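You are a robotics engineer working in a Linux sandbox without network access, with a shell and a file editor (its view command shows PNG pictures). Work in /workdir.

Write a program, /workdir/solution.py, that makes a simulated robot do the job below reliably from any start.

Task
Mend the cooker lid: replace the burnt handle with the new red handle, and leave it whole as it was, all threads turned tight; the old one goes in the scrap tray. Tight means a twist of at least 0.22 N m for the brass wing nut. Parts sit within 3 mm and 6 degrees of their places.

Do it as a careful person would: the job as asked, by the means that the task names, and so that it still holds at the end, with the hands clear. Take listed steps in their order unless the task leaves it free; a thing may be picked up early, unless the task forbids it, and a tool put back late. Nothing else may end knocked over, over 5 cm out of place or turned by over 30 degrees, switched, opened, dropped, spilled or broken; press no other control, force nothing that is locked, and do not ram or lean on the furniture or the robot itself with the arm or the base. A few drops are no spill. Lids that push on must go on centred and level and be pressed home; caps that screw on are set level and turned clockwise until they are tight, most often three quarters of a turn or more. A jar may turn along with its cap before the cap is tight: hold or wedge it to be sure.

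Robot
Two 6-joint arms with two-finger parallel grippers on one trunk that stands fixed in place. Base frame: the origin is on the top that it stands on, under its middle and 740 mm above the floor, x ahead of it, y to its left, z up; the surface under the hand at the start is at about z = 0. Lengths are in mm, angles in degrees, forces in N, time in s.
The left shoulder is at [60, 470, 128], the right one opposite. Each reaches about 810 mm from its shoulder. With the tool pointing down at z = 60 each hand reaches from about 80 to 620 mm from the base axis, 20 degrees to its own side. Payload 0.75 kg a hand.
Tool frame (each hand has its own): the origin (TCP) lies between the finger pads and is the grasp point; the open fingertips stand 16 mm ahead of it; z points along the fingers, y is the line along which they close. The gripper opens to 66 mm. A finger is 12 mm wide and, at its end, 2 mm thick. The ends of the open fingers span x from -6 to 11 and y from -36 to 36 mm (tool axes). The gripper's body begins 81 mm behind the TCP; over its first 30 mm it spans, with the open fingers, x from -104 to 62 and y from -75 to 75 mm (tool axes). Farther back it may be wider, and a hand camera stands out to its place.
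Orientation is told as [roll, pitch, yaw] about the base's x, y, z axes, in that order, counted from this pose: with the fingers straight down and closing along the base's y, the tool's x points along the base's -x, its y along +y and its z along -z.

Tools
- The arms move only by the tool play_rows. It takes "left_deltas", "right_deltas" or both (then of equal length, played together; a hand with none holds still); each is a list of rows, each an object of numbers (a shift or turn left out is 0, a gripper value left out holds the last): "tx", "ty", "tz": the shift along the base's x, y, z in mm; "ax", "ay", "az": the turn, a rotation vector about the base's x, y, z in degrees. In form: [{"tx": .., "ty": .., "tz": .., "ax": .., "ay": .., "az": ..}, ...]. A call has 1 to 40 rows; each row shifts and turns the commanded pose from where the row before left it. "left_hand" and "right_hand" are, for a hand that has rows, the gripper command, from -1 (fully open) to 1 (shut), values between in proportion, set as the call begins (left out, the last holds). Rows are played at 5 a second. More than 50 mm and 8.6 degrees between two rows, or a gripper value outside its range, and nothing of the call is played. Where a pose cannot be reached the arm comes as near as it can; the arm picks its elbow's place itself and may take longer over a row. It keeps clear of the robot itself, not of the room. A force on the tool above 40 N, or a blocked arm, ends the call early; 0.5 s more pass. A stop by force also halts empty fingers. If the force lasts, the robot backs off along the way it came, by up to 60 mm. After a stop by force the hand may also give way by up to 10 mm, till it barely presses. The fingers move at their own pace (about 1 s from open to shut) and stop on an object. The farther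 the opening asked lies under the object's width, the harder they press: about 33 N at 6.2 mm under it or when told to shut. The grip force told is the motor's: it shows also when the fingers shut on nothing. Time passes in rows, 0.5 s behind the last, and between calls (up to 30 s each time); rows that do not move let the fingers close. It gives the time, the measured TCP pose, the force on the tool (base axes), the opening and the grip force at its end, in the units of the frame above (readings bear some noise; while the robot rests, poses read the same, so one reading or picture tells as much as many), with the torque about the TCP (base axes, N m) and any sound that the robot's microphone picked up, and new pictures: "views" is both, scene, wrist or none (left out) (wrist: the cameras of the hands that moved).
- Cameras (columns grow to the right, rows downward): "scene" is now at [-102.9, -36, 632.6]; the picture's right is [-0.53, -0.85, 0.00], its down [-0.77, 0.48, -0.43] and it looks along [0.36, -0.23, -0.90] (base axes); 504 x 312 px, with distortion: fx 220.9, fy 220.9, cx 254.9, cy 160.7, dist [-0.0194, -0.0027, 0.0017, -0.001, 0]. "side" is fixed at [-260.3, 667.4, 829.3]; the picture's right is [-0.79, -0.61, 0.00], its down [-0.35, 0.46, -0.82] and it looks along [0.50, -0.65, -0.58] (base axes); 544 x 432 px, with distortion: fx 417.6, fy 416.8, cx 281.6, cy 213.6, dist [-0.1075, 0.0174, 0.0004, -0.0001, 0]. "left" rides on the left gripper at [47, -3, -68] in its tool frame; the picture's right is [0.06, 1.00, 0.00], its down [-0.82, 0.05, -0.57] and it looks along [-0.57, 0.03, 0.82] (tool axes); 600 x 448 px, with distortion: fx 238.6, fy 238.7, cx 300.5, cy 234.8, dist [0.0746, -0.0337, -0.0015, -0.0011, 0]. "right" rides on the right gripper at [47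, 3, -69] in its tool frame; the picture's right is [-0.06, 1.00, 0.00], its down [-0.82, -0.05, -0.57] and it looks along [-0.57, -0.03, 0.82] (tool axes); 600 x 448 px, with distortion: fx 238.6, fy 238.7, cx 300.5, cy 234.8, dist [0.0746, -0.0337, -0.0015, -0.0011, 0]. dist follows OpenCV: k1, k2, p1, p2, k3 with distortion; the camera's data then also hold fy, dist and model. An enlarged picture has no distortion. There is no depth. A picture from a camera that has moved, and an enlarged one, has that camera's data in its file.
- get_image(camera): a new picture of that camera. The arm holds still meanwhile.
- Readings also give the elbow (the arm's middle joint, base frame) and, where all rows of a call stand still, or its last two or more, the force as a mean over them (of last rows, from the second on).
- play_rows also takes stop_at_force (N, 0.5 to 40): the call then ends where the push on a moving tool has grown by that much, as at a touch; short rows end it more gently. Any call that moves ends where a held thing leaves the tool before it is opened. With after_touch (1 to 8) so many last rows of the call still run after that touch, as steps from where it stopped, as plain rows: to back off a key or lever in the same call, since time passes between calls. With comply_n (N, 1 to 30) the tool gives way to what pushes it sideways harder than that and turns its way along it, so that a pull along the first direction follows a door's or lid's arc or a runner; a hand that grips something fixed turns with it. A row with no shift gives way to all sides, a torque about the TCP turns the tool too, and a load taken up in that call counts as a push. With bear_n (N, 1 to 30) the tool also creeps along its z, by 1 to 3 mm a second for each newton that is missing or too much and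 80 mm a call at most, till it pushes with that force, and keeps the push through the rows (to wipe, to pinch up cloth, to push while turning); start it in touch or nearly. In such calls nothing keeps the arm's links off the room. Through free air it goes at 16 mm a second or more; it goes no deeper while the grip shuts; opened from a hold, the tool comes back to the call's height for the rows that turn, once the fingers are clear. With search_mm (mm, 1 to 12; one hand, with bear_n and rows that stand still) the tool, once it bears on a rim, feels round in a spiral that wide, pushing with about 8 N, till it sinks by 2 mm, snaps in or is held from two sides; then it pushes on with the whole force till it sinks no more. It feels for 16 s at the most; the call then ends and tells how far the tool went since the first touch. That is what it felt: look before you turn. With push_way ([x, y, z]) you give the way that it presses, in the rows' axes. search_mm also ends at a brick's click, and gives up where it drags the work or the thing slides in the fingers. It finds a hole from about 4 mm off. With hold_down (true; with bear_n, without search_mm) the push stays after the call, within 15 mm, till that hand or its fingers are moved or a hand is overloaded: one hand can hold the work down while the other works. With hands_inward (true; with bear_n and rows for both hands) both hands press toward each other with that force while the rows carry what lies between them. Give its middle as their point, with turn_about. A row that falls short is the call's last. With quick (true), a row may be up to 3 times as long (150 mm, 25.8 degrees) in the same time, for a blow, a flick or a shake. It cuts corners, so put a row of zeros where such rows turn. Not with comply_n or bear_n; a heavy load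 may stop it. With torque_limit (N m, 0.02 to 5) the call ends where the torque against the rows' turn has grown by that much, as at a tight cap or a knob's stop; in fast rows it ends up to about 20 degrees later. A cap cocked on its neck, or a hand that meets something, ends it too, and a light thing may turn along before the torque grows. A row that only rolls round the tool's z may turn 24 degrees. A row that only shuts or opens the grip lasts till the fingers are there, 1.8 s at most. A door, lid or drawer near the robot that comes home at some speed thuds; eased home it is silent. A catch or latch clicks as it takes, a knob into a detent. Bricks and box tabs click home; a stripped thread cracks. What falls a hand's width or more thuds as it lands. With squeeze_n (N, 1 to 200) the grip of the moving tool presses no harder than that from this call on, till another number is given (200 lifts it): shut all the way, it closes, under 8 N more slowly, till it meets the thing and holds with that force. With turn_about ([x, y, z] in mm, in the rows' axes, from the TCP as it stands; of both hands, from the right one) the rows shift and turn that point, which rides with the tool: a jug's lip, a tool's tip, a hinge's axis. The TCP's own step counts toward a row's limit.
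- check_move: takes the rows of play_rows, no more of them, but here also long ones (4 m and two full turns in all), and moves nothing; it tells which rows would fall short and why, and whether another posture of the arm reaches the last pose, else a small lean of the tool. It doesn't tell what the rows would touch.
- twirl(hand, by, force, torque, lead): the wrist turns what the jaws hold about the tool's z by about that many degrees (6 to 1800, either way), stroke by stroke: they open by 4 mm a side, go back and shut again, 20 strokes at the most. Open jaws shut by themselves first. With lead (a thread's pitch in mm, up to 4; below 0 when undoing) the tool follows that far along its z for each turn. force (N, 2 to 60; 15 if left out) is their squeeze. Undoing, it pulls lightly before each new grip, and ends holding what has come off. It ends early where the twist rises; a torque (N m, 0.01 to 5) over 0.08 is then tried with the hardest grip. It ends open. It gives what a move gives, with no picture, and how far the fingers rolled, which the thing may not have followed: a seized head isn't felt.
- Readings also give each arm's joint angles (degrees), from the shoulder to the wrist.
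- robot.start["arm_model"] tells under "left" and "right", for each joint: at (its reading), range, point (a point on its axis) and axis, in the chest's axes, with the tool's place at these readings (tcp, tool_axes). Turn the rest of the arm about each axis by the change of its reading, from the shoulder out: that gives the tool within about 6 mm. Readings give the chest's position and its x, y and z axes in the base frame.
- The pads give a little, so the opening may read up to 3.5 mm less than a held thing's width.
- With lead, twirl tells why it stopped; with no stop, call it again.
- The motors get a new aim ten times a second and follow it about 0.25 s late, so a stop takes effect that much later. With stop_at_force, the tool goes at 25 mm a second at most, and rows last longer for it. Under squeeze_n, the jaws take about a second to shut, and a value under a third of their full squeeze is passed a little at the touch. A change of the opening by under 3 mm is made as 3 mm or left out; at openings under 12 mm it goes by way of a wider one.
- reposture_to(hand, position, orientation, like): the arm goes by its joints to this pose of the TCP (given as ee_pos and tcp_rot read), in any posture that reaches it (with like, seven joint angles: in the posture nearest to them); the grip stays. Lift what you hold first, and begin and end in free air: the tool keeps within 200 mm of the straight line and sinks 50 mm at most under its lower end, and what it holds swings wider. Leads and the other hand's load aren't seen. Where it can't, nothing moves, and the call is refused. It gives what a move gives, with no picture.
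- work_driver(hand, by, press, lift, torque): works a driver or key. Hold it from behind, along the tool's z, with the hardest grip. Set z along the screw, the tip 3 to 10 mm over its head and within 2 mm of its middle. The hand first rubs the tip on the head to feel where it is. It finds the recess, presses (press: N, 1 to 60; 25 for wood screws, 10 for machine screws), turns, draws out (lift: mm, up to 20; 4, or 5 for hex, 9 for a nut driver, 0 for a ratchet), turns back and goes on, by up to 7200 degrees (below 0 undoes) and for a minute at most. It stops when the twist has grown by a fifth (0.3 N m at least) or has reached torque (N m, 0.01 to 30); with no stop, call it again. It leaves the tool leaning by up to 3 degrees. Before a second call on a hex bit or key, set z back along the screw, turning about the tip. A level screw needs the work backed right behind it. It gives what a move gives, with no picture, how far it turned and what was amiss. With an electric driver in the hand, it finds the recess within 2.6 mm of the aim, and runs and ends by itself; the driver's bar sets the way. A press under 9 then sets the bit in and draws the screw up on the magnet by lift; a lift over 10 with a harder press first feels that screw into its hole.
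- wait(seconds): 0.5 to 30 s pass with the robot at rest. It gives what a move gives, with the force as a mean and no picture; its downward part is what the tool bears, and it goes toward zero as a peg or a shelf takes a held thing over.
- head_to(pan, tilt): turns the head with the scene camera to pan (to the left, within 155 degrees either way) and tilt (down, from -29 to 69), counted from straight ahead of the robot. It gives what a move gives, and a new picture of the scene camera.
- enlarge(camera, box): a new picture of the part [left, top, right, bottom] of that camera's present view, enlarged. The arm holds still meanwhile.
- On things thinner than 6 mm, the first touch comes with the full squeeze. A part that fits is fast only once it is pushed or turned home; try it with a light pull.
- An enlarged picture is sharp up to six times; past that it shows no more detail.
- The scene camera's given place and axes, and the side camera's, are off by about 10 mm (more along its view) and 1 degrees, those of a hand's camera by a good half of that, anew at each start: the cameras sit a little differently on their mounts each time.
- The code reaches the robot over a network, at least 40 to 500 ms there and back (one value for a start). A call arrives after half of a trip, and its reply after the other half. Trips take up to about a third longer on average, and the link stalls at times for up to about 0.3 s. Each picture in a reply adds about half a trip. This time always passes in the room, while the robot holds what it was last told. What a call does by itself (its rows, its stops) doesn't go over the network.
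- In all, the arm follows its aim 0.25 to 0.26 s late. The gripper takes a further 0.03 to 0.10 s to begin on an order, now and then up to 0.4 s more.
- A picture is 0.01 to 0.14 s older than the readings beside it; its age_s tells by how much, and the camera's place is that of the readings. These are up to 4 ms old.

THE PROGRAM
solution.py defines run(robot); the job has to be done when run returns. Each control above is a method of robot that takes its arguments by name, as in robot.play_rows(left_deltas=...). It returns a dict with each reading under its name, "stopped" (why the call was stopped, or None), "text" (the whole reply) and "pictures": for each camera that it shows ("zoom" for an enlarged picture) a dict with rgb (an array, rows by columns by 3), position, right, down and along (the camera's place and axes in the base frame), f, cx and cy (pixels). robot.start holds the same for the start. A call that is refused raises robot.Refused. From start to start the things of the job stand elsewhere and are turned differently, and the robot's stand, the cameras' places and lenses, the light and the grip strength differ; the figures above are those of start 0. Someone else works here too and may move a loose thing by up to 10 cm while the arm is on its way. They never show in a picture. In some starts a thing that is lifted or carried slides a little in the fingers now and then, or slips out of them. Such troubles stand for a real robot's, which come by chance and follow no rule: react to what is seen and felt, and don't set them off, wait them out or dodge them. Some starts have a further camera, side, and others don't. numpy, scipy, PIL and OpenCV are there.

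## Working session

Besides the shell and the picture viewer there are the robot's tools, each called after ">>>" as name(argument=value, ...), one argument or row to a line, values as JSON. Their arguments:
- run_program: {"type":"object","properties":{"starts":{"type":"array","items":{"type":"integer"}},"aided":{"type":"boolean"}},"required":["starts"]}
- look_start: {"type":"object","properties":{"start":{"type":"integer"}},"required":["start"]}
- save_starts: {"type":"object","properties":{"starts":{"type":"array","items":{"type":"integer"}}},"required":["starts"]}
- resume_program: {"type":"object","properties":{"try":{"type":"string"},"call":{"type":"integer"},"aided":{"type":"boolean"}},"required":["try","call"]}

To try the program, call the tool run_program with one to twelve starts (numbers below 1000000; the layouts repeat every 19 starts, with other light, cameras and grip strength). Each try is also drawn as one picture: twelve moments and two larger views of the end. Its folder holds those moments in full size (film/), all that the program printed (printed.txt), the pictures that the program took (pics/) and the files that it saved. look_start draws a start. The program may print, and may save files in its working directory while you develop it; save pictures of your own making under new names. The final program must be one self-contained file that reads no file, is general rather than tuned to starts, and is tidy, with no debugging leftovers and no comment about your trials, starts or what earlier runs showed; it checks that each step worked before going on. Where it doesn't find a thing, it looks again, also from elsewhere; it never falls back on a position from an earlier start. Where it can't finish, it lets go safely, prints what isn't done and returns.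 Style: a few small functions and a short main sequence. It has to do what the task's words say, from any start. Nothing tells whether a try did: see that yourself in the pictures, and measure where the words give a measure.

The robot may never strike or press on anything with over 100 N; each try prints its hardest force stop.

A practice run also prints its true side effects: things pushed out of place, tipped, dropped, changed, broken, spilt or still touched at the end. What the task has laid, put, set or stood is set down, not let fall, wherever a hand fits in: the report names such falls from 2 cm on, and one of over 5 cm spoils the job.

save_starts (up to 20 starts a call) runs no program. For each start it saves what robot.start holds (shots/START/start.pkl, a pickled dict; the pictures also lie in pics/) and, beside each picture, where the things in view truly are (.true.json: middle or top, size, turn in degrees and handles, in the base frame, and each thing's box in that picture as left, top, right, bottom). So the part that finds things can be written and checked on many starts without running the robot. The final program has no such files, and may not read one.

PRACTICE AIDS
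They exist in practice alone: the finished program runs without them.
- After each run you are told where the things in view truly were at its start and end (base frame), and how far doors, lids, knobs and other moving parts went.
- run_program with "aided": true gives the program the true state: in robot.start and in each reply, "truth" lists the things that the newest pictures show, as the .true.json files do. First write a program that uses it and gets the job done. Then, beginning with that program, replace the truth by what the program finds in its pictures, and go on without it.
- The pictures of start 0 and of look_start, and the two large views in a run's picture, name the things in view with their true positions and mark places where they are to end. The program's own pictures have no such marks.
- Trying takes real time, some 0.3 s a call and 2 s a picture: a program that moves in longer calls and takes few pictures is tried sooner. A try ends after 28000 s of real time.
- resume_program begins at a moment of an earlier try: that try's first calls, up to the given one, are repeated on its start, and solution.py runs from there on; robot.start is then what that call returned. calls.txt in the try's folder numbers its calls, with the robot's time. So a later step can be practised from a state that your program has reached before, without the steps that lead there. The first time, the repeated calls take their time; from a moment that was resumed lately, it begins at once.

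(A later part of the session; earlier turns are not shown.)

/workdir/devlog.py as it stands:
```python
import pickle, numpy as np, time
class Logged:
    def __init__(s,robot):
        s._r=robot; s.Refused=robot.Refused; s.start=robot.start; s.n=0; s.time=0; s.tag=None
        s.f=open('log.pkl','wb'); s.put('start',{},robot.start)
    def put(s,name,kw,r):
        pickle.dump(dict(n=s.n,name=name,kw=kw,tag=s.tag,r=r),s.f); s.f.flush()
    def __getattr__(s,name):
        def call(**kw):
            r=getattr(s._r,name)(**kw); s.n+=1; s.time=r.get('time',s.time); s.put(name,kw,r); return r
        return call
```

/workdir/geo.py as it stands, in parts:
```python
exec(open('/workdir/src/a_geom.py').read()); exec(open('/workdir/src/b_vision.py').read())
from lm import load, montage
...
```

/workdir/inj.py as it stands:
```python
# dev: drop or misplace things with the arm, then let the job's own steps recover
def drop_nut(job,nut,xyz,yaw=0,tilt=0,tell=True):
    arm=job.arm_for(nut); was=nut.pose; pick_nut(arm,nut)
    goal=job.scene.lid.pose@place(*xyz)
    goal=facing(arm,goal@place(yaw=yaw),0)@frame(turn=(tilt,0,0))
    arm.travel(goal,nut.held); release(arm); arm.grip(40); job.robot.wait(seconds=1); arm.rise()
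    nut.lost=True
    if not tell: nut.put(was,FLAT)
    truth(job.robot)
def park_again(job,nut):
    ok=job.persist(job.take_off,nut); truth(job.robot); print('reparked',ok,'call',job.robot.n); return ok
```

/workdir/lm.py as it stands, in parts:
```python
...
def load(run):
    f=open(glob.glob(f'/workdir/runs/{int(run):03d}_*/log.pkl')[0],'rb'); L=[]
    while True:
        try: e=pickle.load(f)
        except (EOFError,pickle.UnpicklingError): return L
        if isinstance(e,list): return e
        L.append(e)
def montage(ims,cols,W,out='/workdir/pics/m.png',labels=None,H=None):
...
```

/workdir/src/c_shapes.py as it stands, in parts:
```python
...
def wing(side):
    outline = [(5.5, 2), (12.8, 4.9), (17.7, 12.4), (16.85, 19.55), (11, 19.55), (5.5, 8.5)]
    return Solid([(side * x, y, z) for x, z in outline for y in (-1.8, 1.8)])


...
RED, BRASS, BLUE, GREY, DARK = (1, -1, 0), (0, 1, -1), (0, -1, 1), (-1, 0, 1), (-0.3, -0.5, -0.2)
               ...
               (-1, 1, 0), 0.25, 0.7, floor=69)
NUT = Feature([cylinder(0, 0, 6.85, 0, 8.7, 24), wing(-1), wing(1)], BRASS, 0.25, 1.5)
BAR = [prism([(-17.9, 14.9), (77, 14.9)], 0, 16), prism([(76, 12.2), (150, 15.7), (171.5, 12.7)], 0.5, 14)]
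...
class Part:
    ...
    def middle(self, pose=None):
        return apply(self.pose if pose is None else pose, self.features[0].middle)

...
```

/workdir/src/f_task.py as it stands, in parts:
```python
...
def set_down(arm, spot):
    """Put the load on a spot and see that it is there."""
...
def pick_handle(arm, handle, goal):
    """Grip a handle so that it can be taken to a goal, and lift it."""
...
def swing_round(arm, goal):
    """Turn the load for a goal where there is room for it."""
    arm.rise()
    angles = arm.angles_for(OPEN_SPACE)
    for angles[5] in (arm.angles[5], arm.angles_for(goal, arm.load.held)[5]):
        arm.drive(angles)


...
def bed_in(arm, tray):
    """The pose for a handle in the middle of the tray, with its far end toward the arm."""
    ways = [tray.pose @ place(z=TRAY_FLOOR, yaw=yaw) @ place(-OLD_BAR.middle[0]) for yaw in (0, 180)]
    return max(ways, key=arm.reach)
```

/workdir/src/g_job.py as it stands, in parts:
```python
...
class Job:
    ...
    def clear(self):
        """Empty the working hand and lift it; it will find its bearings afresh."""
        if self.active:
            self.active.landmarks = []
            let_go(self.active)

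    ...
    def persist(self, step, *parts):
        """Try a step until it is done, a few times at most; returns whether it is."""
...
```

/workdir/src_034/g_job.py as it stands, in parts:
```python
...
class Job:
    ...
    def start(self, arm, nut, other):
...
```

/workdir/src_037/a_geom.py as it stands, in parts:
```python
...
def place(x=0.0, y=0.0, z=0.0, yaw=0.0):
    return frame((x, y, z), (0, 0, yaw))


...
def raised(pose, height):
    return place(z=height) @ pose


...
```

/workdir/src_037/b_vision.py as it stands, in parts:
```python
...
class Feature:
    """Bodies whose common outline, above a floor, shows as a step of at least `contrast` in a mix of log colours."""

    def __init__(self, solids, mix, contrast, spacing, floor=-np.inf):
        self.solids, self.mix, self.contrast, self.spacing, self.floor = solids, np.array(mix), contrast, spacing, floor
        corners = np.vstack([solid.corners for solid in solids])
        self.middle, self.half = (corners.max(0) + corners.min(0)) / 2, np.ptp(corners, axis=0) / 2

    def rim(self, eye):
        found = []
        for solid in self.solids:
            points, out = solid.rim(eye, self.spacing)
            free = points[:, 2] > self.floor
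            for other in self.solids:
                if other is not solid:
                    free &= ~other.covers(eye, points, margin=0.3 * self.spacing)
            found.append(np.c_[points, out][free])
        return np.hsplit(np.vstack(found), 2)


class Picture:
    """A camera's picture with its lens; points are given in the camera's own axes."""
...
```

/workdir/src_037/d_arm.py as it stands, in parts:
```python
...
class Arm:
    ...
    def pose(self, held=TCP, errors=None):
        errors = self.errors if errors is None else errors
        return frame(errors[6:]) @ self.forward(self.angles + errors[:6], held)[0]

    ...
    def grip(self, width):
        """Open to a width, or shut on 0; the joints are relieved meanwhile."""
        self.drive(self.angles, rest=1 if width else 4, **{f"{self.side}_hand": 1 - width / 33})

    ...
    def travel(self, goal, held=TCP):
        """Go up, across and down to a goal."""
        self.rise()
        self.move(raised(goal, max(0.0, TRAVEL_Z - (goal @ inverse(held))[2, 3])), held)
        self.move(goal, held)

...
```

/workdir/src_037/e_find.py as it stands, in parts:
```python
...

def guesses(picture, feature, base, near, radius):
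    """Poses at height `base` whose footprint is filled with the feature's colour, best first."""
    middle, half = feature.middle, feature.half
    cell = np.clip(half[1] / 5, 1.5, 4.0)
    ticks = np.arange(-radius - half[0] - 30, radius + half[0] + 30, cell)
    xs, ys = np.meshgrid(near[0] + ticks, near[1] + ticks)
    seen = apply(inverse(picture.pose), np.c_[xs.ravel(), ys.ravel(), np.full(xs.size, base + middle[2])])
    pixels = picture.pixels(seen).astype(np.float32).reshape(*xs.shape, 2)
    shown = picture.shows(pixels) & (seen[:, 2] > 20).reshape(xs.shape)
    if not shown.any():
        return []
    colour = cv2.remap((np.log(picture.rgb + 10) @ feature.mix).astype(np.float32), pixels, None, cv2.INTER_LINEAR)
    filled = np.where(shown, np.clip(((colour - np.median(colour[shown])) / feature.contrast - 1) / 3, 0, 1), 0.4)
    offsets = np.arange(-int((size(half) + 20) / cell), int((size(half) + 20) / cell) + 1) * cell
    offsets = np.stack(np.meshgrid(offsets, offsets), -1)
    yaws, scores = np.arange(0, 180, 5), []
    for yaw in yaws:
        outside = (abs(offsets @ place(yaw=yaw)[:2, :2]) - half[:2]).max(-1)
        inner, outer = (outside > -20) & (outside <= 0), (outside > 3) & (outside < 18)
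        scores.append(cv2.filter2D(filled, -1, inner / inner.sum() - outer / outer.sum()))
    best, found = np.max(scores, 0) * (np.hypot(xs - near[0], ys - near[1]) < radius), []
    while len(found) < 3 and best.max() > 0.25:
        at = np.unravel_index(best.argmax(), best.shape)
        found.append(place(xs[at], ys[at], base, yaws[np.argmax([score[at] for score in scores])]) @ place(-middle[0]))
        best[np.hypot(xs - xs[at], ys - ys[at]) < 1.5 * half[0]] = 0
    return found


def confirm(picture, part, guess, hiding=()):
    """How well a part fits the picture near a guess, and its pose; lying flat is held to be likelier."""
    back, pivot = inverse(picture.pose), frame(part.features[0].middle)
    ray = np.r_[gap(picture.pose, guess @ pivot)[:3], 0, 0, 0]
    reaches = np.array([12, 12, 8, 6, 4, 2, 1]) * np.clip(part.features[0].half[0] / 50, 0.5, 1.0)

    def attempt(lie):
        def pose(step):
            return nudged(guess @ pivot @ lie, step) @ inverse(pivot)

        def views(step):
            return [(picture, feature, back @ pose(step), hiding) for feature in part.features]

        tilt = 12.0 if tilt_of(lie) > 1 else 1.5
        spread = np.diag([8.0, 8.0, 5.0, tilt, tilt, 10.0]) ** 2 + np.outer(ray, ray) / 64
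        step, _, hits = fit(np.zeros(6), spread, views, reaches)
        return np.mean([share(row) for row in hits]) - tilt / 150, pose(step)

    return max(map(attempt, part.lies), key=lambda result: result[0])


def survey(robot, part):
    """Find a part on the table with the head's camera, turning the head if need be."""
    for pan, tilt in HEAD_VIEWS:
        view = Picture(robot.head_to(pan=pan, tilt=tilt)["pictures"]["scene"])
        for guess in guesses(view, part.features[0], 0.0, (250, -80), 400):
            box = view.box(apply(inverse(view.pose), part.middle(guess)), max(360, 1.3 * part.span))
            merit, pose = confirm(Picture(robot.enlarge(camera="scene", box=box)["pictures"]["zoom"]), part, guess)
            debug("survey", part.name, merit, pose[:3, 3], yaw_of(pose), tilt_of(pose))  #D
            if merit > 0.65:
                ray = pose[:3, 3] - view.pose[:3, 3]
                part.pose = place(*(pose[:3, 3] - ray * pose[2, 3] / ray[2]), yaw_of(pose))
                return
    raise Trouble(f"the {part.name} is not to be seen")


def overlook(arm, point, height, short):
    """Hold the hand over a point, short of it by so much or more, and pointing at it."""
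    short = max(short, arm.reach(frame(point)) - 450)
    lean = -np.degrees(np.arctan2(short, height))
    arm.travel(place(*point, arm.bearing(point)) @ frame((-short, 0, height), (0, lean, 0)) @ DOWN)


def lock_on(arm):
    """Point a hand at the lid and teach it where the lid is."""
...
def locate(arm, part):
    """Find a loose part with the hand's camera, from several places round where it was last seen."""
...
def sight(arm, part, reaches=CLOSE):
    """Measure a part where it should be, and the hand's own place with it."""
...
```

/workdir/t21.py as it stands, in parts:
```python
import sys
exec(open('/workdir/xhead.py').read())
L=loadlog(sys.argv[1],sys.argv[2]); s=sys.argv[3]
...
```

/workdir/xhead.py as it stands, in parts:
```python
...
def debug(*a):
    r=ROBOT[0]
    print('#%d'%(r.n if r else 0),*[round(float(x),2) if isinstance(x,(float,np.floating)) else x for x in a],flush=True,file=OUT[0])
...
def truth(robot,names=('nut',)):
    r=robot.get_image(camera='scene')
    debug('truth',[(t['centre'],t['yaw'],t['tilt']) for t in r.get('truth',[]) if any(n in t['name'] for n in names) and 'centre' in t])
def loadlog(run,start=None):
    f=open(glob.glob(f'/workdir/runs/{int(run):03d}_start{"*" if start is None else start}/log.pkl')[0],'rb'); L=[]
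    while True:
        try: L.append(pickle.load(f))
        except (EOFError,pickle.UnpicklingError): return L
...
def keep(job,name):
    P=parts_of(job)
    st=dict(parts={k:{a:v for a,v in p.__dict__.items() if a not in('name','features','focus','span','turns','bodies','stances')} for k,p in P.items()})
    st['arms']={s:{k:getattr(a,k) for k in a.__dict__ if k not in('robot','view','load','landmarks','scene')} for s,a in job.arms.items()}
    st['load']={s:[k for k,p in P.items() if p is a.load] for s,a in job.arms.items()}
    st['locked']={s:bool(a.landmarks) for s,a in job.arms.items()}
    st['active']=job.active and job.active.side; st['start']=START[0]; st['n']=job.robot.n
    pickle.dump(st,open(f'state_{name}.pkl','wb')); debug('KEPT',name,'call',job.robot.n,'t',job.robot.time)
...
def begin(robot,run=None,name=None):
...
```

View /workdir/pics/m.png

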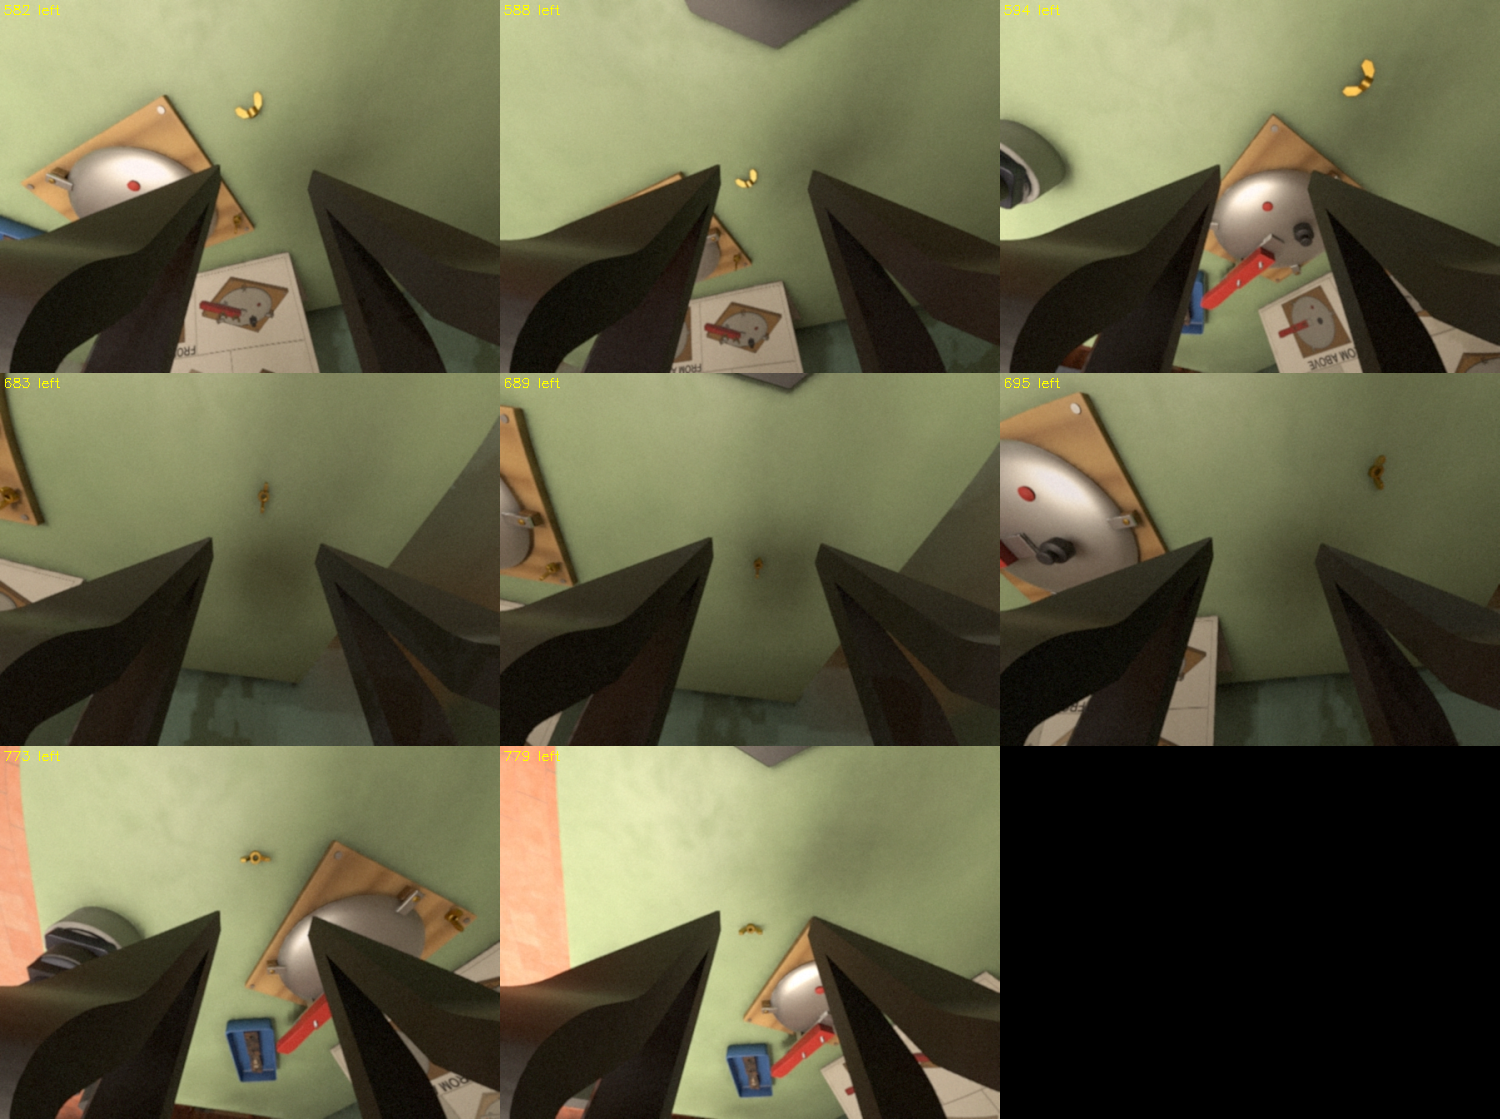

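```bash
cd /workdir; cat > t22.py <<'E'
import sys
exec(open('/workdir/xhead.py').read())
src=open('/workdir/src/e_find.py').read()
a=src.index('def guesses'); b=src.index('def confirm')
code=src[a:b].replace('len(found) < 3 and best.max() > 0.25','len(found) < 5 and best.max() > 0.03').replace('found.append(place(xs[at], ys[at], base, yaws[np.argmax([score[at] for score in scores])]) @ place(-middle[0]))','found.append((int(xs[at]),int(ys[at]),round(float(best[at]),2)))')
exec(code)
for run,calls,near in (('39',(582,588,594),(295,332)),('39',(683,689,695),(364,532)),('39',(773,779),(158,198)),('37',(598,),(434,39)),('37',(738,743),(449,181)),('37',(858,),(262,225)),('37',(935,943,962),(512,-33))):
    L=loadlog(run,'40')
    for e in L:
        if e['n'] in calls:
            if 'left' not in e['r'].get('pictures',{}): print('no',e['n']); continue
            p=Picture(e['r']['pictures']['left'])
            for mix in ((0,1,-1),(0.5,0.5,-1),(1,0,-1)):
                NUT.mix=np.array(mix)
                g=guesses(p,NUT,0.0,near,260)
                print(run,e['n'],mix,[('*' if np.hypot(x-near[0],y-near[1])<30 else '')+str(s) for x,y,s in g])
E
python3 t22.py; ls shots | head -50 | tr '\n' ' '
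```

```text
39 582 (0, 1, -1) ['0.34', '0.17', '0.17', '0.17', '0.17']
39 582 (0.5, 0.5, -1) ['0.49', '*0.24', '0.17', '0.17', '0.17']
39 582 (1, 0, -1) ['0.51', '0.36', '*0.34', '0.25', '0.25']
39 588 (0, 1, -1) ['0.34', '0.17', '0.17', '0.17', '0.17']
39 588 (0.5, 0.5, -1) ['0.49', '*0.21', '0.2', '0.17', '0.17']
39 588 (1, 0, -1) ['0.52', '0.38', '*0.31', '0.27', '0.25']
39 594 (0, 1, -1) ['*0.35', '0.17', '0.17', '0.17', '0.17']
39 594 (0.5, 0.5, -1) ['*0.47', '0.17', '0.17', '0.17', '0.17']
39 594 (1, 0, -1) ['*0.58', '0.37', '0.27', '0.26', '0.24']
39 683 (0, 1, -1) ['0.17', '0.17', '0.17', '0.17', '0.17']
39 683 (0.5, 0.5, -1) ['*0.23', '0.17', '0.17', '0.17', '0.17']
39 683 (1, 0, -1) ['*0.34', '0.17', '0.17', '0.17', '0.17']
39 689 (0, 1, -1) ['*0.18', '0.17', '0.17', '0.17', '0.17']
39 689 (0.5, 0.5, -1) ['*0.32', '0.17', '0.17', '0.17', '0.17']
39 689 (1, 0, -1) ['*0.44', '0.17', '0.17', '0.17', '0.17']
39 695 (0, 1, -1) ['*0.31', '0.17', '0.17', '0.17', '0.17']
39 695 (0.5, 0.5, -1) ['*0.45', '0.17', '0.17', '0.17', '0.17']
39 695 (1, 0, -1) ['*0.57', '0.17', '0.17', '0.17', '0.17']
39 773 (0, 1, -1) ['*0.19', '0.17', '0.17', '0.17', '0.17']
39 773 (0.5, 0.5, -1) ['*0.28', '0.19', '0.17', '0.17', '0.17']
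39 773 (1, 0, -1) ['*0.39', '0.3', '0.29', '0.27', '0.27']
39 779 (0, 1, -1) ['*0.33', '0.17', '0.17', '0.17', '0.17']
39 779 (0.5, 0.5, -1) ['*0.42', '0.17', '0.17', '0.17', '0.17']
39 779 (1, 0, -1) ['*0.53', '0.36', '0.29', '0.26', '0.24']
37 598 (0, 1, -1) ['0.54', '0.17', '0.16']
37 598 (0.5, 0.5, -1) ['0.66', '0.27', '0.17', '*0.12', '0.11']
37 598 (1, 0, -1) ['0.68', '0.59', '*0.57', '0.33', '0.24']
37 738 (0, 1, -1) []
37 738 (0.5, 0.5, -1) ['0.16', '0.11', '0.1', '0.09', '0.09']
37 738 (1, 0, -1) ['0.63', '0.59', '0.31', '0.27', '0.25']
37 743 (0, 1, -1) ['*0.49', '*0.13', '0.09', '0.03']
37 743 (0.5, 0.5, -1) ['*0.61', '*0.28', '0.23', '0.14', '0.13']
37 743 (1, 0, -1) ['0.69', '*0.69', '0.44', '*0.42', '0.34']
37 858 (0, 1, -1) ['*0.29', '0.17', '0.17', '0.17', '0.17']
37 858 (0.5, 0.5, -1) ['*0.44', '0.25', '0.17', '0.17', '0.17']
37 858 (1, 0, -1) ['0.67', '*0.48', '0.45', '0.36', '0.35']
37 935 (0, 1, -1) ['*0.34', '0.05', '0.05', '0.04']
37 935 (0.5, 0.5, -1) ['*0.42', '0.21', '0.2', '0.19', '0.19']
37 935 (1, 0, -1) ['0.74', '0.73', '0.63', '0.6', '0.58']
37 943 (0, 1, -1) ['*0.35', '0.05', '0.04']
37 943 (0.5, 0.5, -1) ['*0.43', '0.23', '0.18', '0.15', '0.14']
37 943 (1, 0, -1) ['0.8', '0.66', '0.62', '*0.53', '0.49']
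37 962 (0, 1, -1) ['*0.36', '0.17', '0.17', '0.17', '0.17']
37 962 (0.5, 0.5, -1) ['*0.38', '0.26', '0.25', '0.21', '0.2']
37 962 (1, 0, -1) ['0.72', '0.7', '0.62', '0.58', '0.55']
0 1 10 11 12 13 14 15 16 17 18 2 3 4 5 6 7 8 9 
```

```bash
cd /workdir; python3 - <<'E'
exec(open('/workdir/xhead.py').read())
ims=[pickle.load(open(f'shots/{k}/start.pkl','rb'))['pictures']['scene']['rgb'] for k in range(19)]
montage(ims,5,250,labels=[str(k) for k in range(19)])
E
python3 - <<'E'
def sub(f,a,b):
    s=open(f).read(); assert s.count(a)==1,(f,a,s.count(a)); open(f,'w').write(s.replace(a,b))
import os; os.chdir('/workdir')
sub('src/b_vision.py','''    """Bodies whose common outline, above a floor, shows as a step of at least `contrast` in a mix of log colours."""

    def __init__(self, solids, mix, contrast, spacing, floor=-np.inf):
        self.solids, self.mix, self.contrast, self.spacing, self.floor = solids, np.array(mix), contrast, spacing, floor
''','''    """Bodies whose common outline, above a floor, shows as a step of at least `contrast` in a mix of log colours.

    `tint` is the mix in which they stand out from afar.
    """

    def __init__(self, solids, mix, contrast, spacing, floor=-np.inf, tint=None):
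        self.solids, self.contrast, self.spacing, self.floor = solids, contrast, spacing, floor
        self.mix, self.tint = np.array(mix), np.array(tint or mix)
''')
sub('src/c_shapes.py','wing(-1), wing(1)], BRASS, 0.25, 1.5)','wing(-1), wing(1)], BRASS, 0.25, 1.5, tint=(0.5, 0.5, -1))')
sub('src/e_find.py','np.log(picture.rgb + 10) @ feature.mix).astype','np.log(picture.rgb + 10) @ feature.tint).astype')
sub('src/e_find.py','''    best, found = np.max(scores, 0) * (np.hypot(xs - near[0], ys - near[1]) < radius), []
    while len(found) < 3 and best.max() > 0.25:''','''    best, found = np.max(scores, 0) * shown * (np.hypot(xs - near[0], ys - near[1]) < radius), []
    while len(found) < 4 and best.max() > 0.19:''')
sub('src/e_find.py','''(0, lean, 0)) @ DOWN)

''','''(0, lean, 0)) @ DOWN)
    arm.grip(66)

''')
E
```

```text
(no output)
```

View /workdir/pics/m.png

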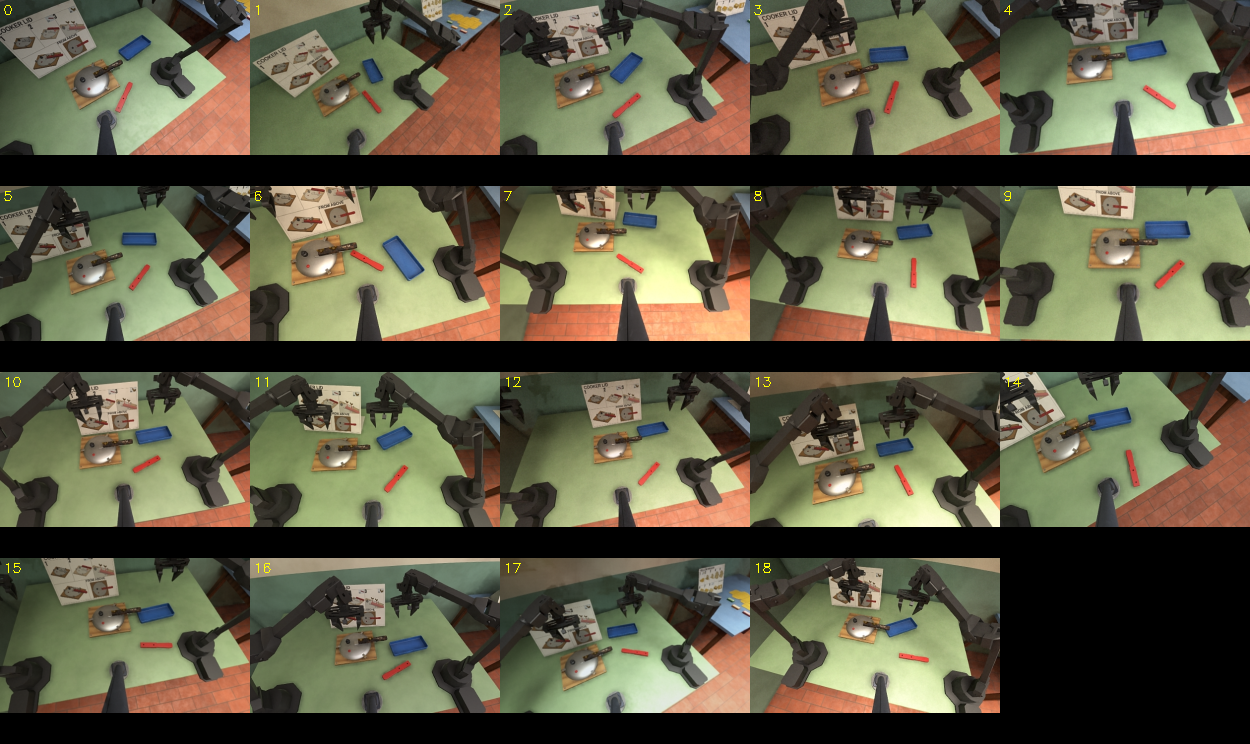

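```bash
cd /workdir; cat >> inj.py <<'E'
def drop_handle(job,handle,goal,where):
    arm=job.use(job.arms['right']); pick_handle(arm,handle,goal)
    if where is not None:
        swing_round(arm,where); arm.travel(where,handle.held)
    try:
        arm.load=None; arm.grip(60); job.robot.wait(seconds=1); arm.grip(0)
    finally:
        handle.pose,handle.lost=arm.pose(handle.held),True
    truth(job.robot,('handle',)); job.clear()
def table_again(job,handle,spot):
    def step():
        arm=job.use(job.arms['right']); pick_handle(arm,handle,spot); swing_round(arm,spot); set_down(arm,spot)
    ok=job.persist(step); truth(job.robot,('handle',)); print('again',ok,'call',job.robot.n); return ok
E
cat > solution.py <<'E'
exec(open('/workdir/xhead.py').read()); exec(open('/workdir/inj.py').read())
ATTEMPTS=3
def run(robot):
    job=begin(robot,'036_start40','3'); s=job.scene; seat=raised(s.lid.pose,SEAT_Z)
    debug('INJECT old over tray rim')
    arm=job.use(job.arms['right']); locate(arm,s.tray); sight(arm,s.tray)
    drop_handle(job,s.old,bed_in(arm,s.tray),raised(bed_in(arm,s.tray)@place(0,45,0,25),80)); keep(job,'i1')
    print('scrap',job.persist(job.scrap,s.old),job.robot.n); keep(job,'i2')
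    debug('INJECT new over seat')
    drop_handle(job,s.new,seat,raised(seat@place(0,6),34)); keep(job,'i3')
    print('fit',job.persist(job.fit,s.new),job.robot.n)
E
```

```text
(no output)
```

>>> resume_program(
  try="036_start40",
  call=401,
  aided=true,
)

```text
start 40: the program ran to its end; ended at 957 s after 240 calls; force stops 0; side effects: none; picture: runs/040_start40/film.png
truly, at the start (base frame, mm): red handle middle [104.0, -109.0, 8.0], turned 108.0 degrees; brass wing nut middle [350.0, 75.0, 76.0], turned -90.0 degrees; brass wing nut middle [350.0, 15.0, 76.0], turned -90.0 degrees; burnt handle middle [350.0, -2.0, 58.0], turned -90.0 degrees; scrap top [342.0, -208.0, 4.0], turned 120.0 degrees; scrap tray middle [342.0, -208.0, 15.0], turned 120.0 degrees; leaflet middle [632.0, 61.0, 133.0], turned -96.0 degrees
truly, at the end (base frame, mm): red handle middle [350.0, -3.0, 58.0], turned -90.0 degrees; brass wing nut middle [270.0, 237.0, 24.0], turned 33.0 degrees; brass wing nut middle [429.0, 236.0, 24.0], turned -33.0 degrees; burnt handle middle [343.0, -210.0, 12.0], turned -60.0 degrees; scrap top [342.0, -208.0, 4.0], turned 120.0 degrees; scrap tray middle [342.0, -208.0, 15.0], turned 120.0 degrees; leaflet middle [632.0, 61.0, 133.0], turned -96.0 degrees
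scrap True 530
fit True 641
```

```bash
cd /workdir; cut -c1-190 runs/040_start40/dbg.txt | grep -v "sank\|settled" | head -90
```

```text
#402 INJECT old over tray rim
#413 calibrated right [ 9.66 -0.26 -1.49 -0.12 -0.46 -0.01] [[79, 117], [78, 117], [47, 92], [68, 79]]
#419 lock on (0, 0) [[71, 93], [18, 18], [2, 14], [2, 14], [0, 0], [14, 14]] [ 0.13  0.04  0.43  0.21  0.55 -1.    8.46 -6.15  1.12]
#426 locate scrap tray (-20, 0) 0.0 0.88 [ 348.07 -211.09   -3.58] 120.5 1.35
#429 sight scrap tray 0 hand moved [0.6  1.56 5.06] thing [ 0.22 -2.3  -0.    0.   -0.   -0.23] [[162, 182], [50, 52], [0, 0], [0, 0], [0, 0], [14, 14], [14, 14]]
#429 grip (75, 5) 0.5
#436 sight burnt handle 0 hand moved [ 1.15 -2.23 -4.42] thing [-0. -0.  0. -0. -0. -0.] [[152, 160], [68, 93], [33, 36], [0, 0], [6, 10], [14, 14], [10, 14]]
#441 sight burnt handle 0 hand moved [0.22 0.27 0.03] thing [-0. -0.  0. -0. -0. -0.] [[136, 152], [75, 111], [30, 36], [0, 0], [9, 12], [12, 14], [11, 14]]
#445 gripped burnt handle 50.0 width 29.2 [ 0.1   0.07 -1.21 -0.56 -0.24 -0.08]
#449 in hand burnt handle 0 29.2 [-0.43 -0.18 -0.19  0.06  0.24  0.03] [[68, 82], [57, 72]]
#460 truth [([104.0, -109.0, 8.0], 108.0, 0), ([437.0, -136.0, 8.0], -72.0, 180)]
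#463 KEPT i1 call 463 t 727.6
#469 lock on (0, 0) [[74, 91], [18, 18], [4, 14], [4, 14], [0, 0], [14, 14]] [ 0.43  0.78 -0.05  0.23  0.81 -0.57 11.15 -9.01  6.99]
#476 locate scrap tray (-20, 0) 0.0 0.8 [ 349.49 -212.49    0.33] 120.41 1.5
#479 sight scrap tray 0 hand moved [ 0.42 -0.    1.97] thing [-0.38 -2.15 -0.   -0.   -0.   -0.02] [[152, 180], [50, 52], [0, 0], [0, 0], [0, 0], [14, 14], [13, 14]]
#486 locate burnt handle (-20, 0) 0.0 0.95 [418.23 -67.29   0.7 ] -71.09 0.93
#486 grip (75, 0) 0.0
#493 sight burnt handle 0 hand moved [ 1.12  1.66 -1.36] thing [-0.05  0.41  0.   -0.   -0.   -0.62] [[140, 160], [32, 54], [0, 0], [0, 0], [4, 14], [0, 0], [26, 28]]
#498 sight burnt handle 0 hand moved [ 0.35 -0.27  0.33] thing [-0.   -0.69  0.   -0.   -0.    0.04] [[153, 155], [19, 28], [0, 0], [0, 0], [0, 0], [0, 0], [22, 22]]
#500 gripped burnt handle 0.0 width 29.2 [0.25 0.7  0.32 0.28 0.04 0.52]
#504 in hand burnt handle 0 29.2 [-2.07 -0.51 -0.22  0.08 -0.09 -0.06] [[58, 82], [57, 71]]
#511 sight scrap tray 0 hand moved [-1.97 -1.52 -2.3 ] thing [-0.42 -0.25 -0.   -0.   -0.    0.04] [[59, 61], [28, 31], [0, 0], [0, 0], [0, 0], [0, 0], [20, 20]]
#517 in hand burnt handle 0 29.2 [ 1.12  0.01 -0.02  0.21  0.27 -0.01] [[69, 81], [61, 70]]
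#519 bearings: hand moved [ 0.66  0.38  0.56  0.11 -0.04 -0.12] [[23, 27], [0, 0], [0, 0], [0, 0], [10, 14], [0, 0]]
#529 sight burnt handle 0 hand moved [ 0.12 -0.59 -0.4 ] thing [ 0.44 -1.46 -0.21 -0.05  0.16  0.01] [[129, 154], [15, 23], [0, 0], [0, 0], [0, 0], [8, 14], [0, 0]]
#529 set down burnt handle [ 309.22 -151.23    4.79] -59.54 1.15
#530 in tray [96.62 17.43 16.  ]
#530 KEPT i2 call 530 t 804.4
#530 INJECT new over seat
#538 locate red handle (-20, 0) 0.0 0.99 [ 132.14 -186.38    1.04] 108.8 1.71
#538 grip (75, 5) 0.59
#545 sight red handle 0 hand moved [-0.11  1.6  -0.03] thing [-1.09 -0.63  0.   -0.   -0.   -0.07] [[147, 147], [83, 96], [0, 0], [0, 0], [0, 0], [0, 0], [0, 0], [0, 0]]
#551 sight red handle 0 hand moved [-0.11  0.2   0.01] thing [-0.07 -0.83  0.   -0.   -0.    0.  ] [[142, 143], [85, 96], [0, 0], [0, 0], [0, 0], [0, 0], [0, 0], [0, 0]]
#553 gripped red handle 0.0 width 29.2 [-0.13  0.54  0.19 -0.29 -0.19  0.1 ]
#557 in hand red handle 0 29.2 [-0.06 -0.03  0.25 -0.14  0.04 -0.01] [[79, 82], [48, 48], [53, 58], [37, 48]]
#568 truth [([401.0, -30.0, 23.0], -110.0, 20), ([343.0, -210.0, 12.0], -60.0, 180)]
#571 KEPT i3 call 571 t 865.9
#577 lock on (0, 0) [[75, 91], [18, 18], [7, 14], [3, 14], [0, 0], [14, 14]] [  0.32   1.26   0.03   0.27   0.03  -0.66   9.87 -11.42   8.66]
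#584 locate red handle (-20, 0) 0.0 0.91 [432.82  43.04  21.94] -108.97 19.48
#584 grip (75, 10) 1.0
#591 sight red handle 0 hand moved [-1.36  2.81  3.9 ] thing [-4.18 -4.67  3.75 -0.93  2.08 -0.77] [[131, 132], [91, 96], [69, 109], [0, 0], [0, 0], [9, 25], [9, 14], [0, 0]]
#596 sight red handle 0 hand moved [ 0.07 -0.2   0.5 ] thing [ 0.02 -0.43  0.22  0.07  0.07  0.05] [[140, 141], [90, 96], [54, 101], [0, 0], [0, 0], [10, 28], [0, 0], [0, 0]]
#599 gripped red handle 25.91 width 29.2 [ 0.27  0.23 -0.38 -0.07 -0.09  0.02]
#603 in hand red handle 0 29.2 [-0.15 -0.21 -0.02  0.54  0.04 -0.04] [[78, 82], [48, 48], [50, 58], [43, 48]]
#613 in hand red handle 0 29.2 [ 0.06 -0.04 -0.04  0.07 -0.01 -0.05] [[77, 82], [48, 48], [51, 58], [43, 48]]
#615 bearings: hand moved [ 1.6   0.17 -0.12  0.16 -0.05 -0.29] [[45, 49], [0, 0], [0, 0], [0, 0], [14, 14], [13, 14]]
#618 bearings: hand moved [-0.23  0.24 -0.11  0.02 -0.03  0.02] [[43, 47], [6, 6], [0, 0], [0, 0], [14, 14], [11, 14]]
#627 in hand red handle 0 29.2 [-0.05 -0.01  0.04 -0.02 -0.01 -0.01] [[79, 82], [48, 48], [51, 58], [44, 48]]
#627 holes [ 1.06  0.12 18.01 61.03  0.13 20.14]
#628 lowered [-0.69  0.   13.79 -0.33  0.21  0.02] -1.3
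#629 lowered [0.23 0.2  7.28 0.27 0.22 0.11] -0.5
#640 sight red handle 0 hand moved [-0.16  0.52  0.41] thing [-0.09  0.31  0.82  0.37 -0.61  0.03] [[137, 142], [51, 96], [48, 82], [24, 36], [0, 0], [0, 0], [9, 14], [11, 14]]
#640 seated [-0.4  -0.65  0.03  0.04 -0.   -0.09]
```

```bash
cd /workdir; cp -r src src_041; echo "exec(open('/workdir/xhead.py').read())" > solution.py; df -h /workdir | tail -1; du -sh runs
```

```text
/dev/vda        252G   11G   71G  14% /
9.2G	runs
```

>>> run_program(
  starts=[46,47,48,49,50,51,52,53,54,55,56,57],
  aided=true,
)

```text
start 46: the program ran to its end; ended at 1421 s after 844 calls; force stops 0; side effects: none; picture: runs/041_start46/film.png
truly, at the start (base frame, mm): red handle middle [144.0, -191.0, 8.0], turned -1.0 degrees; brass wing nut middle [300.0, 125.0, 76.0], turned -90.0 degrees; brass wing nut middle [300.0, 65.0, 76.0], turned -90.0 degrees; burnt handle middle [300.0, 48.0, 58.0], turned -90.0 degrees; scrap top [448.0, -193.0, 4.0], turned -74.0 degrees; scrap tray middle [448.0, -193.0, 15.0], turned -74.0 degrees; leaflet middle [618.0, 184.0, 133.0], turned -86.0 degrees
truly, at the end (base frame, mm): red handle middle [300.0, 47.0, 58.0], turned -90.0 degrees; brass wing nut middle [300.0, 125.0, 76.0], turned 92.0 degrees; brass wing nut middle [300.0, 65.0, 76.0], turned 83.0 degrees; burnt handle middle [443.0, -187.0, 12.0], turned -74.0 degrees; scrap top [448.0, -193.0, 4.0], turned -74.0 degrees; scrap tray middle [448.0, -193.0, 15.0], turned -74.0 degrees

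start 47: the program ran to its end; ended at 1324 s after 878 calls; force stops 0; side effects: none; picture: runs/041_start47/film.png
truly, at the start (base frame, mm): red handle middle [100.0, -204.0, 8.0], turned 132.0 degrees; brass wing nut middle [250.0, 25.0, 76.0], turned -90.0 degrees; brass wing nut middle [250.0, -35.0, 76.0], turned -90.0 degrees; burnt handle middle [250.0, -52.0, 58.0], turned -90.0 degrees; scrap top [356.0, -215.0, 4.0], turned -89.0 degrees; scrap tray middle [356.0, -215.0, 15.0], turned -89.0 degrees; leaflet middle [558.0, 170.0, 133.0], turned -97.0 degrees
truly, at the end (base frame, mm): red handle middle [250.0, -53.0, 58.0], turned -90.0 degrees; brass wing nut middle [250.0, 25.0, 76.0], turned -121.0 degrees; brass wing nut middle [250.0, -35.0, 76.0], turned -156.0 degrees; burnt handle middle [357.0, -219.0, 12.0], turned -88.0 degrees; scrap top [356.0, -215.0, 4.0], turned -89.0 degrees; scrap tray middle [356.0, -215.0, 15.0], turned -89.0 degrees

start 48: the program ran to its end; ended at 1546 s after 924 calls; force stops 0; side effects: none; picture: runs/041_start48/film.png
truly, at the start (base frame, mm): red handle middle [153.0, -161.0, 8.0], turned 110.0 degrees; brass wing nut middle [300.0, 75.0, 76.0], turned -90.0 degrees; brass wing nut middle [300.0, 15.0, 76.0], turned -90.0 degrees; burnt handle middle [300.0, -2.0, 58.0], turned -90.0 degrees; scrap top [359.0, -256.0, 4.0], turned -86.0 degrees; scrap tray middle [359.0, -256.0, 15.0], turned -86.0 degrees; leaflet middle [538.0, 41.0, 133.0], turned -90.0 degrees
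truly, at the end (base frame, mm): red handle middle [300.0, -2.0, 58.0], turned -90.0 degrees; brass wing nut middle [300.0, 75.0, 76.0], turned 104.0 degrees; brass wing nut middle [300.0, 15.0, 76.0], turned 73.0 degrees; burnt handle middle [360.0, -258.0, 12.0], turned -86.0 degrees; scrap top [361.0, -255.0, 4.0], turned -86.0 degrees; scrap tray middle [361.0, -255.0, 15.0], turned -86.0 degrees
Trouble: the outer wing nut is not where it should be.

start 49: the program ran to its end; ended at 1324 s after 852 calls; force stops 0; side effects: none; picture: runs/041_start49/film.png
truly, at the start (base frame, mm): red handle middle [165.0, -136.0, 8.0], turned 135.0 degrees; brass wing nut middle [350.0, 175.0, 76.0], turned -90.0 degrees; brass wing nut middle [350.0, 115.0, 76.0], turned -90.0 degrees; burnt handle middle [350.0, 98.0, 58.0], turned -90.0 degrees; scrap top [455.0, -165.0, 4.0], turned -63.0 degrees; scrap tray middle [455.0, -165.0, 15.0], turned -63.0 degrees; leaflet middle [636.0, 262.0, 133.0], turned -98.0 degrees
truly, at the end (base frame, mm): red handle middle [349.0, 98.0, 58.0], turned -90.0 degrees; brass wing nut middle [350.0, 175.0, 76.0], turned 120.0 degrees; brass wing nut middle [350.0, 115.0, 76.0], turned 111.0 degrees; burnt handle middle [455.0, -169.0, 12.0], turned -63.0 degrees; scrap top [455.0, -165.0, 4.0], turned -63.0 degrees; leaflet middle [636.0, 262.0, 133.0], turned -98.0 degrees; scrap tray middle [455.0, -165.0, 15.0], turned -63.0 degrees

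start 50: the program ran to its end; ended at 1320 s after 881 calls; force stops 0; side effects: none; picture: runs/041_start50/film.png
truly, at the start (base frame, mm): red handle middle [105.0, -186.0, 8.0], turned 125.0 degrees; brass wing nut middle [350.0, -25.0, 76.0], turned -90.0 degrees; brass wing nut middle [350.0, -85.0, 76.0], turned -90.0 degrees; burnt handle middle [350.0, -102.0, 58.0], turned -90.0 degrees; scrap top [451.0, -318.0, 4.0], turned -85.0 degrees; scrap tray middle [451.0, -318.0, 15.0], turned -85.0 degrees; leaflet middle [671.0, -49.0, 133.0], turned -86.0 degrees
truly, at the end (base frame, mm): red handle middle [350.0, -102.0, 58.0], turned -90.0 degrees; brass wing nut middle [350.0, -25.0, 76.0], turned -156.0 degrees; brass wing nut middle [350.0, -85.0, 76.0], turned -171.0 degrees; burnt handle middle [451.0, -317.0, 12.0], turned -85.0 degrees; scrap top [451.0, -318.0, 4.0], turned -85.0 degrees; scrap tray middle [451.0, -318.0, 15.0], turned -85.0 degrees

start 51: the program ran to its end; ended at 1371 s after 949 calls; force stops 0; side effects: none; picture: runs/041_start51/film.png
truly, at the start (base frame, mm): red handle middle [205.0, -239.0, 8.0], turned 5.0 degrees; brass wing nut middle [300.0, 75.0, 76.0], turned -90.0 degrees; brass wing nut middle [300.0, 15.0, 76.0], turned -90.0 degrees; burnt handle middle [300.0, -2.0, 58.0], turned -90.0 degrees; scrap top [439.0, -268.0, 4.0], turned -89.0 degrees; leaflet middle [555.0, 146.0, 133.0], turned -86.0 degrees; scrap tray middle [439.0, -268.0, 15.0], turned -89.0 degrees
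truly, at the end (base frame, mm): red handle middle [301.0, -2.0, 58.0], turned -90.0 degrees; brass wing nut middle [300.0, 75.0, 76.0], turned 93.0 degrees; brass wing nut middle [300.0, 15.0, 76.0], turned 75.0 degrees; burnt handle middle [443.0, -269.0, 12.0], turned -90.0 degrees; scrap top [441.0, -267.0, 4.0], turned -90.0 degrees; scrap tray middle [441.0, -267.0, 15.0], turned -90.0 degrees
Trouble: the inner wing nut is not where it should be.

start 52: the program ran to its end; ended at 1224 s after 844 calls; force stops 0; side effects: none; picture: runs/041_start52/film.png
truly, at the start (base frame, mm): red handle middle [39.0, -148.0, 8.0], turned -17.0 degrees; brass wing nut middle [350.0, 75.0, 76.0], turned -90.0 degrees; brass wing nut middle [350.0, 15.0, 76.0], turned -90.0 degrees; burnt handle middle [350.0, -2.0, 58.0], turned -90.0 degrees; scrap top [356.0, -182.0, 4.0], turned 75.0 degrees; scrap tray middle [356.0, -182.0, 15.0], turned 75.0 degrees; leaflet middle [588.0, 261.0, 133.0], turned -85.0 degrees
truly, at the end (base frame, mm): red handle middle [350.0, -2.0, 58.0], turned -90.0 degrees; brass wing nut middle [350.0, 75.0, 76.0], turned 100.0 degrees; brass wing nut middle [350.0, 15.0, 76.0], turned 88.0 degrees; burnt handle middle [352.0, -186.0, 12.0], turned -105.0 degrees; scrap top [356.0, -182.0, 4.0], turned 75.0 degrees; scrap tray middle [356.0, -182.0, 15.0], turned 75.0 degrees; leaflet middle [588.0, 261.0, 133.0], turned -85.0 degrees

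start 53: the program ran to its end; ended at 1303 s after 836 calls; force stops 0; side effects: none; picture: runs/041_start53/film.png
truly, at the start (base frame, mm): red handle middle [109.0, -238.0, 8.0], turned -101.0 degrees; brass wing nut middle [350.0, -25.0, 76.0], turned -90.0 degrees; brass wing nut middle [350.0, -85.0, 76.0], turned -90.0 degrees; burnt handle middle [350.0, -102.0, 58.0], turned -90.0 degrees; scrap top [335.0, -297.0, 4.0], turned 96.0 degrees; scrap tray middle [335.0, -297.0, 15.0], turned 96.0 degrees; leaflet middle [636.0, 135.0, 133.0], turned -87.0 degrees
truly, at the end (base frame, mm): red handle middle [350.0, -103.0, 58.0], turned -90.0 degrees; brass wing nut middle [350.0, -25.0, 76.0], turned -159.0 degrees; brass wing nut middle [350.0, -85.0, 76.0], turned -154.0 degrees; burnt handle middle [335.0, -298.0, 12.0], turned -85.0 degrees; scrap top [335.0, -297.0, 4.0], turned 96.0 degrees; scrap tray middle [335.0, -297.0, 15.0], turned 96.0 degrees

start 54: the program ran to its end; ended at 1328 s after 905 calls; force stops 0; side effects: none; picture: runs/041_start54/film.png
truly, at the start (base frame, mm): red handle middle [143.0, -164.0, 8.0], turned 110.0 degrees; brass wing nut middle [350.0, 25.0, 76.0], turned -90.0 degrees; brass wing nut middle [350.0, -35.0, 76.0], turned -90.0 degrees; burnt handle middle [350.0, -52.0, 58.0], turned -90.0 degrees; scrap top [293.0, -283.0, 4.0], turned -84.0 degrees; leaflet middle [624.0, 30.0, 133.0], turned -96.0 degrees; scrap tray middle [293.0, -283.0, 15.0], turned -84.0 degrees
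truly, at the end (base frame, mm): red handle middle [350.0, -53.0, 58.0], turned -90.0 degrees; brass wing nut middle [350.0, 25.0, 76.0], turned -99.0 degrees; brass wing nut middle [350.0, -35.0, 76.0], turned -169.0 degrees; burnt handle middle [291.0, -285.0, 12.0], turned -85.0 degrees; scrap top [293.0, -283.0, 4.0], turned -84.0 degrees; scrap tray middle [293.0, -283.0, 15.0], turned -84.0 degrees
Trouble: the burnt handle has slipped out of the fingers.

start 55: the program ran to its end; ended at 1503 s after 872 calls; force stops 0; side effects: none; picture: runs/041_start55/film.png
truly, at the start (base frame, mm): red handle middle [229.0, -234.0, 8.0], turned 54.0 degrees; brass wing nut middle [300.0, 75.0, 76.0], turned -90.0 degrees; brass wing nut middle [300.0, 15.0, 76.0], turned -90.0 degrees; burnt handle middle [300.0, -2.0, 58.0], turned -90.0 degrees; scrap top [449.0, -236.0, 4.0], turned -103.0 degrees; leaflet middle [556.0, 139.0, 133.0], turned -94.0 degrees; scrap tray middle [449.0, -236.0, 15.0], turned -103.0 degrees
truly, at the end (base frame, mm): red handle middle [301.0, -2.0, 58.0], turned -90.0 degrees; brass wing nut middle [300.0, 75.0, 76.0], turned 96.0 degrees; brass wing nut middle [300.0, 15.0, 76.0], turned -109.0 degrees; burnt handle middle [447.0, -237.0, 12.0], turned -103.0 degrees; scrap top [449.0, -236.0, 4.0], turned -103.0 degrees; scrap tray middle [449.0, -236.0, 15.0], turned -103.0 degrees

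start 56: the program ran to its end; ended at 1551 s after 985 calls; force stops 0; side effects: none; picture: runs/041_start56/film.png
truly, at the start (base frame, mm): red handle middle [191.0, -185.0, 8.0], turned -87.0 degrees; brass wing nut middle [350.0, 175.0, 76.0], turned -90.0 degrees; brass wing nut middle [350.0, 115.0, 76.0], turned -90.0 degrees; burnt handle middle [350.0, 98.0, 58.0], turned -90.0 degrees; scrap top [415.0, -77.0, 4.0], turned -55.0 degrees; scrap tray middle [415.0, -77.0, 15.0], turned -55.0 degrees; leaflet middle [642.0, 337.0, 133.0], turned -84.0 degrees
truly, at the end (base frame, mm): red handle middle [349.0, 97.0, 58.0], turned -90.0 degrees; brass wing nut middle [350.0, 175.0, 76.0], turned 109.0 degrees; brass wing nut middle [350.0, 115.0, 76.0], turned 64.0 degrees; burnt handle middle [412.0, -80.0, 12.0], turned -55.0 degrees; scrap top [415.0, -77.0, 4.0], turned -55.0 degrees; leaflet middle [642.0, 337.0, 133.0], turned -84.0 degrees
Trouble: the red handle has slipped out of the fingers.
Trouble: the red handle is not in the hand as it should be.
Trouble: the inner wing nut is not where it should be.

start 57: the program ran to its end; ended at 1401 s after 872 calls; force stops 0; side effects: none; picture: runs/041_start57/film.png
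truly, at the start (base frame, mm): red handle middle [64.0, -147.0, 8.0], turned -57.0 degrees; brass wing nut middle [250.0, -75.0, 76.0], turned -90.0 degrees; brass wing nut middle [250.0, -135.0, 76.0], turned -90.0 degrees; burnt handle middle [250.0, -152.0, 58.0], turned -90.0 degrees; scrap top [331.0, -407.0, 4.0], turned -81.0 degrees; scrap tray middle [331.0, -407.0, 15.0], turned -81.0 degrees
truly, at the end (base frame, mm): red handle middle [250.0, -153.0, 58.0], turned -90.0 degrees; brass wing nut middle [250.0, -75.0, 76.0], turned -140.0 degrees; brass wing nut middle [250.0, -135.0, 76.0], turned -139.0 degrees; burnt handle middle [328.0, -407.0, 12.0], turned -81.0 degrees; scrap top [331.0, -407.0, 4.0], turned -81.0 degrees; scrap tray middle [331.0, -407.0, 15.0], turned -81.0 degrees
Trouble: the burnt handle has slipped out of the fingers.
```

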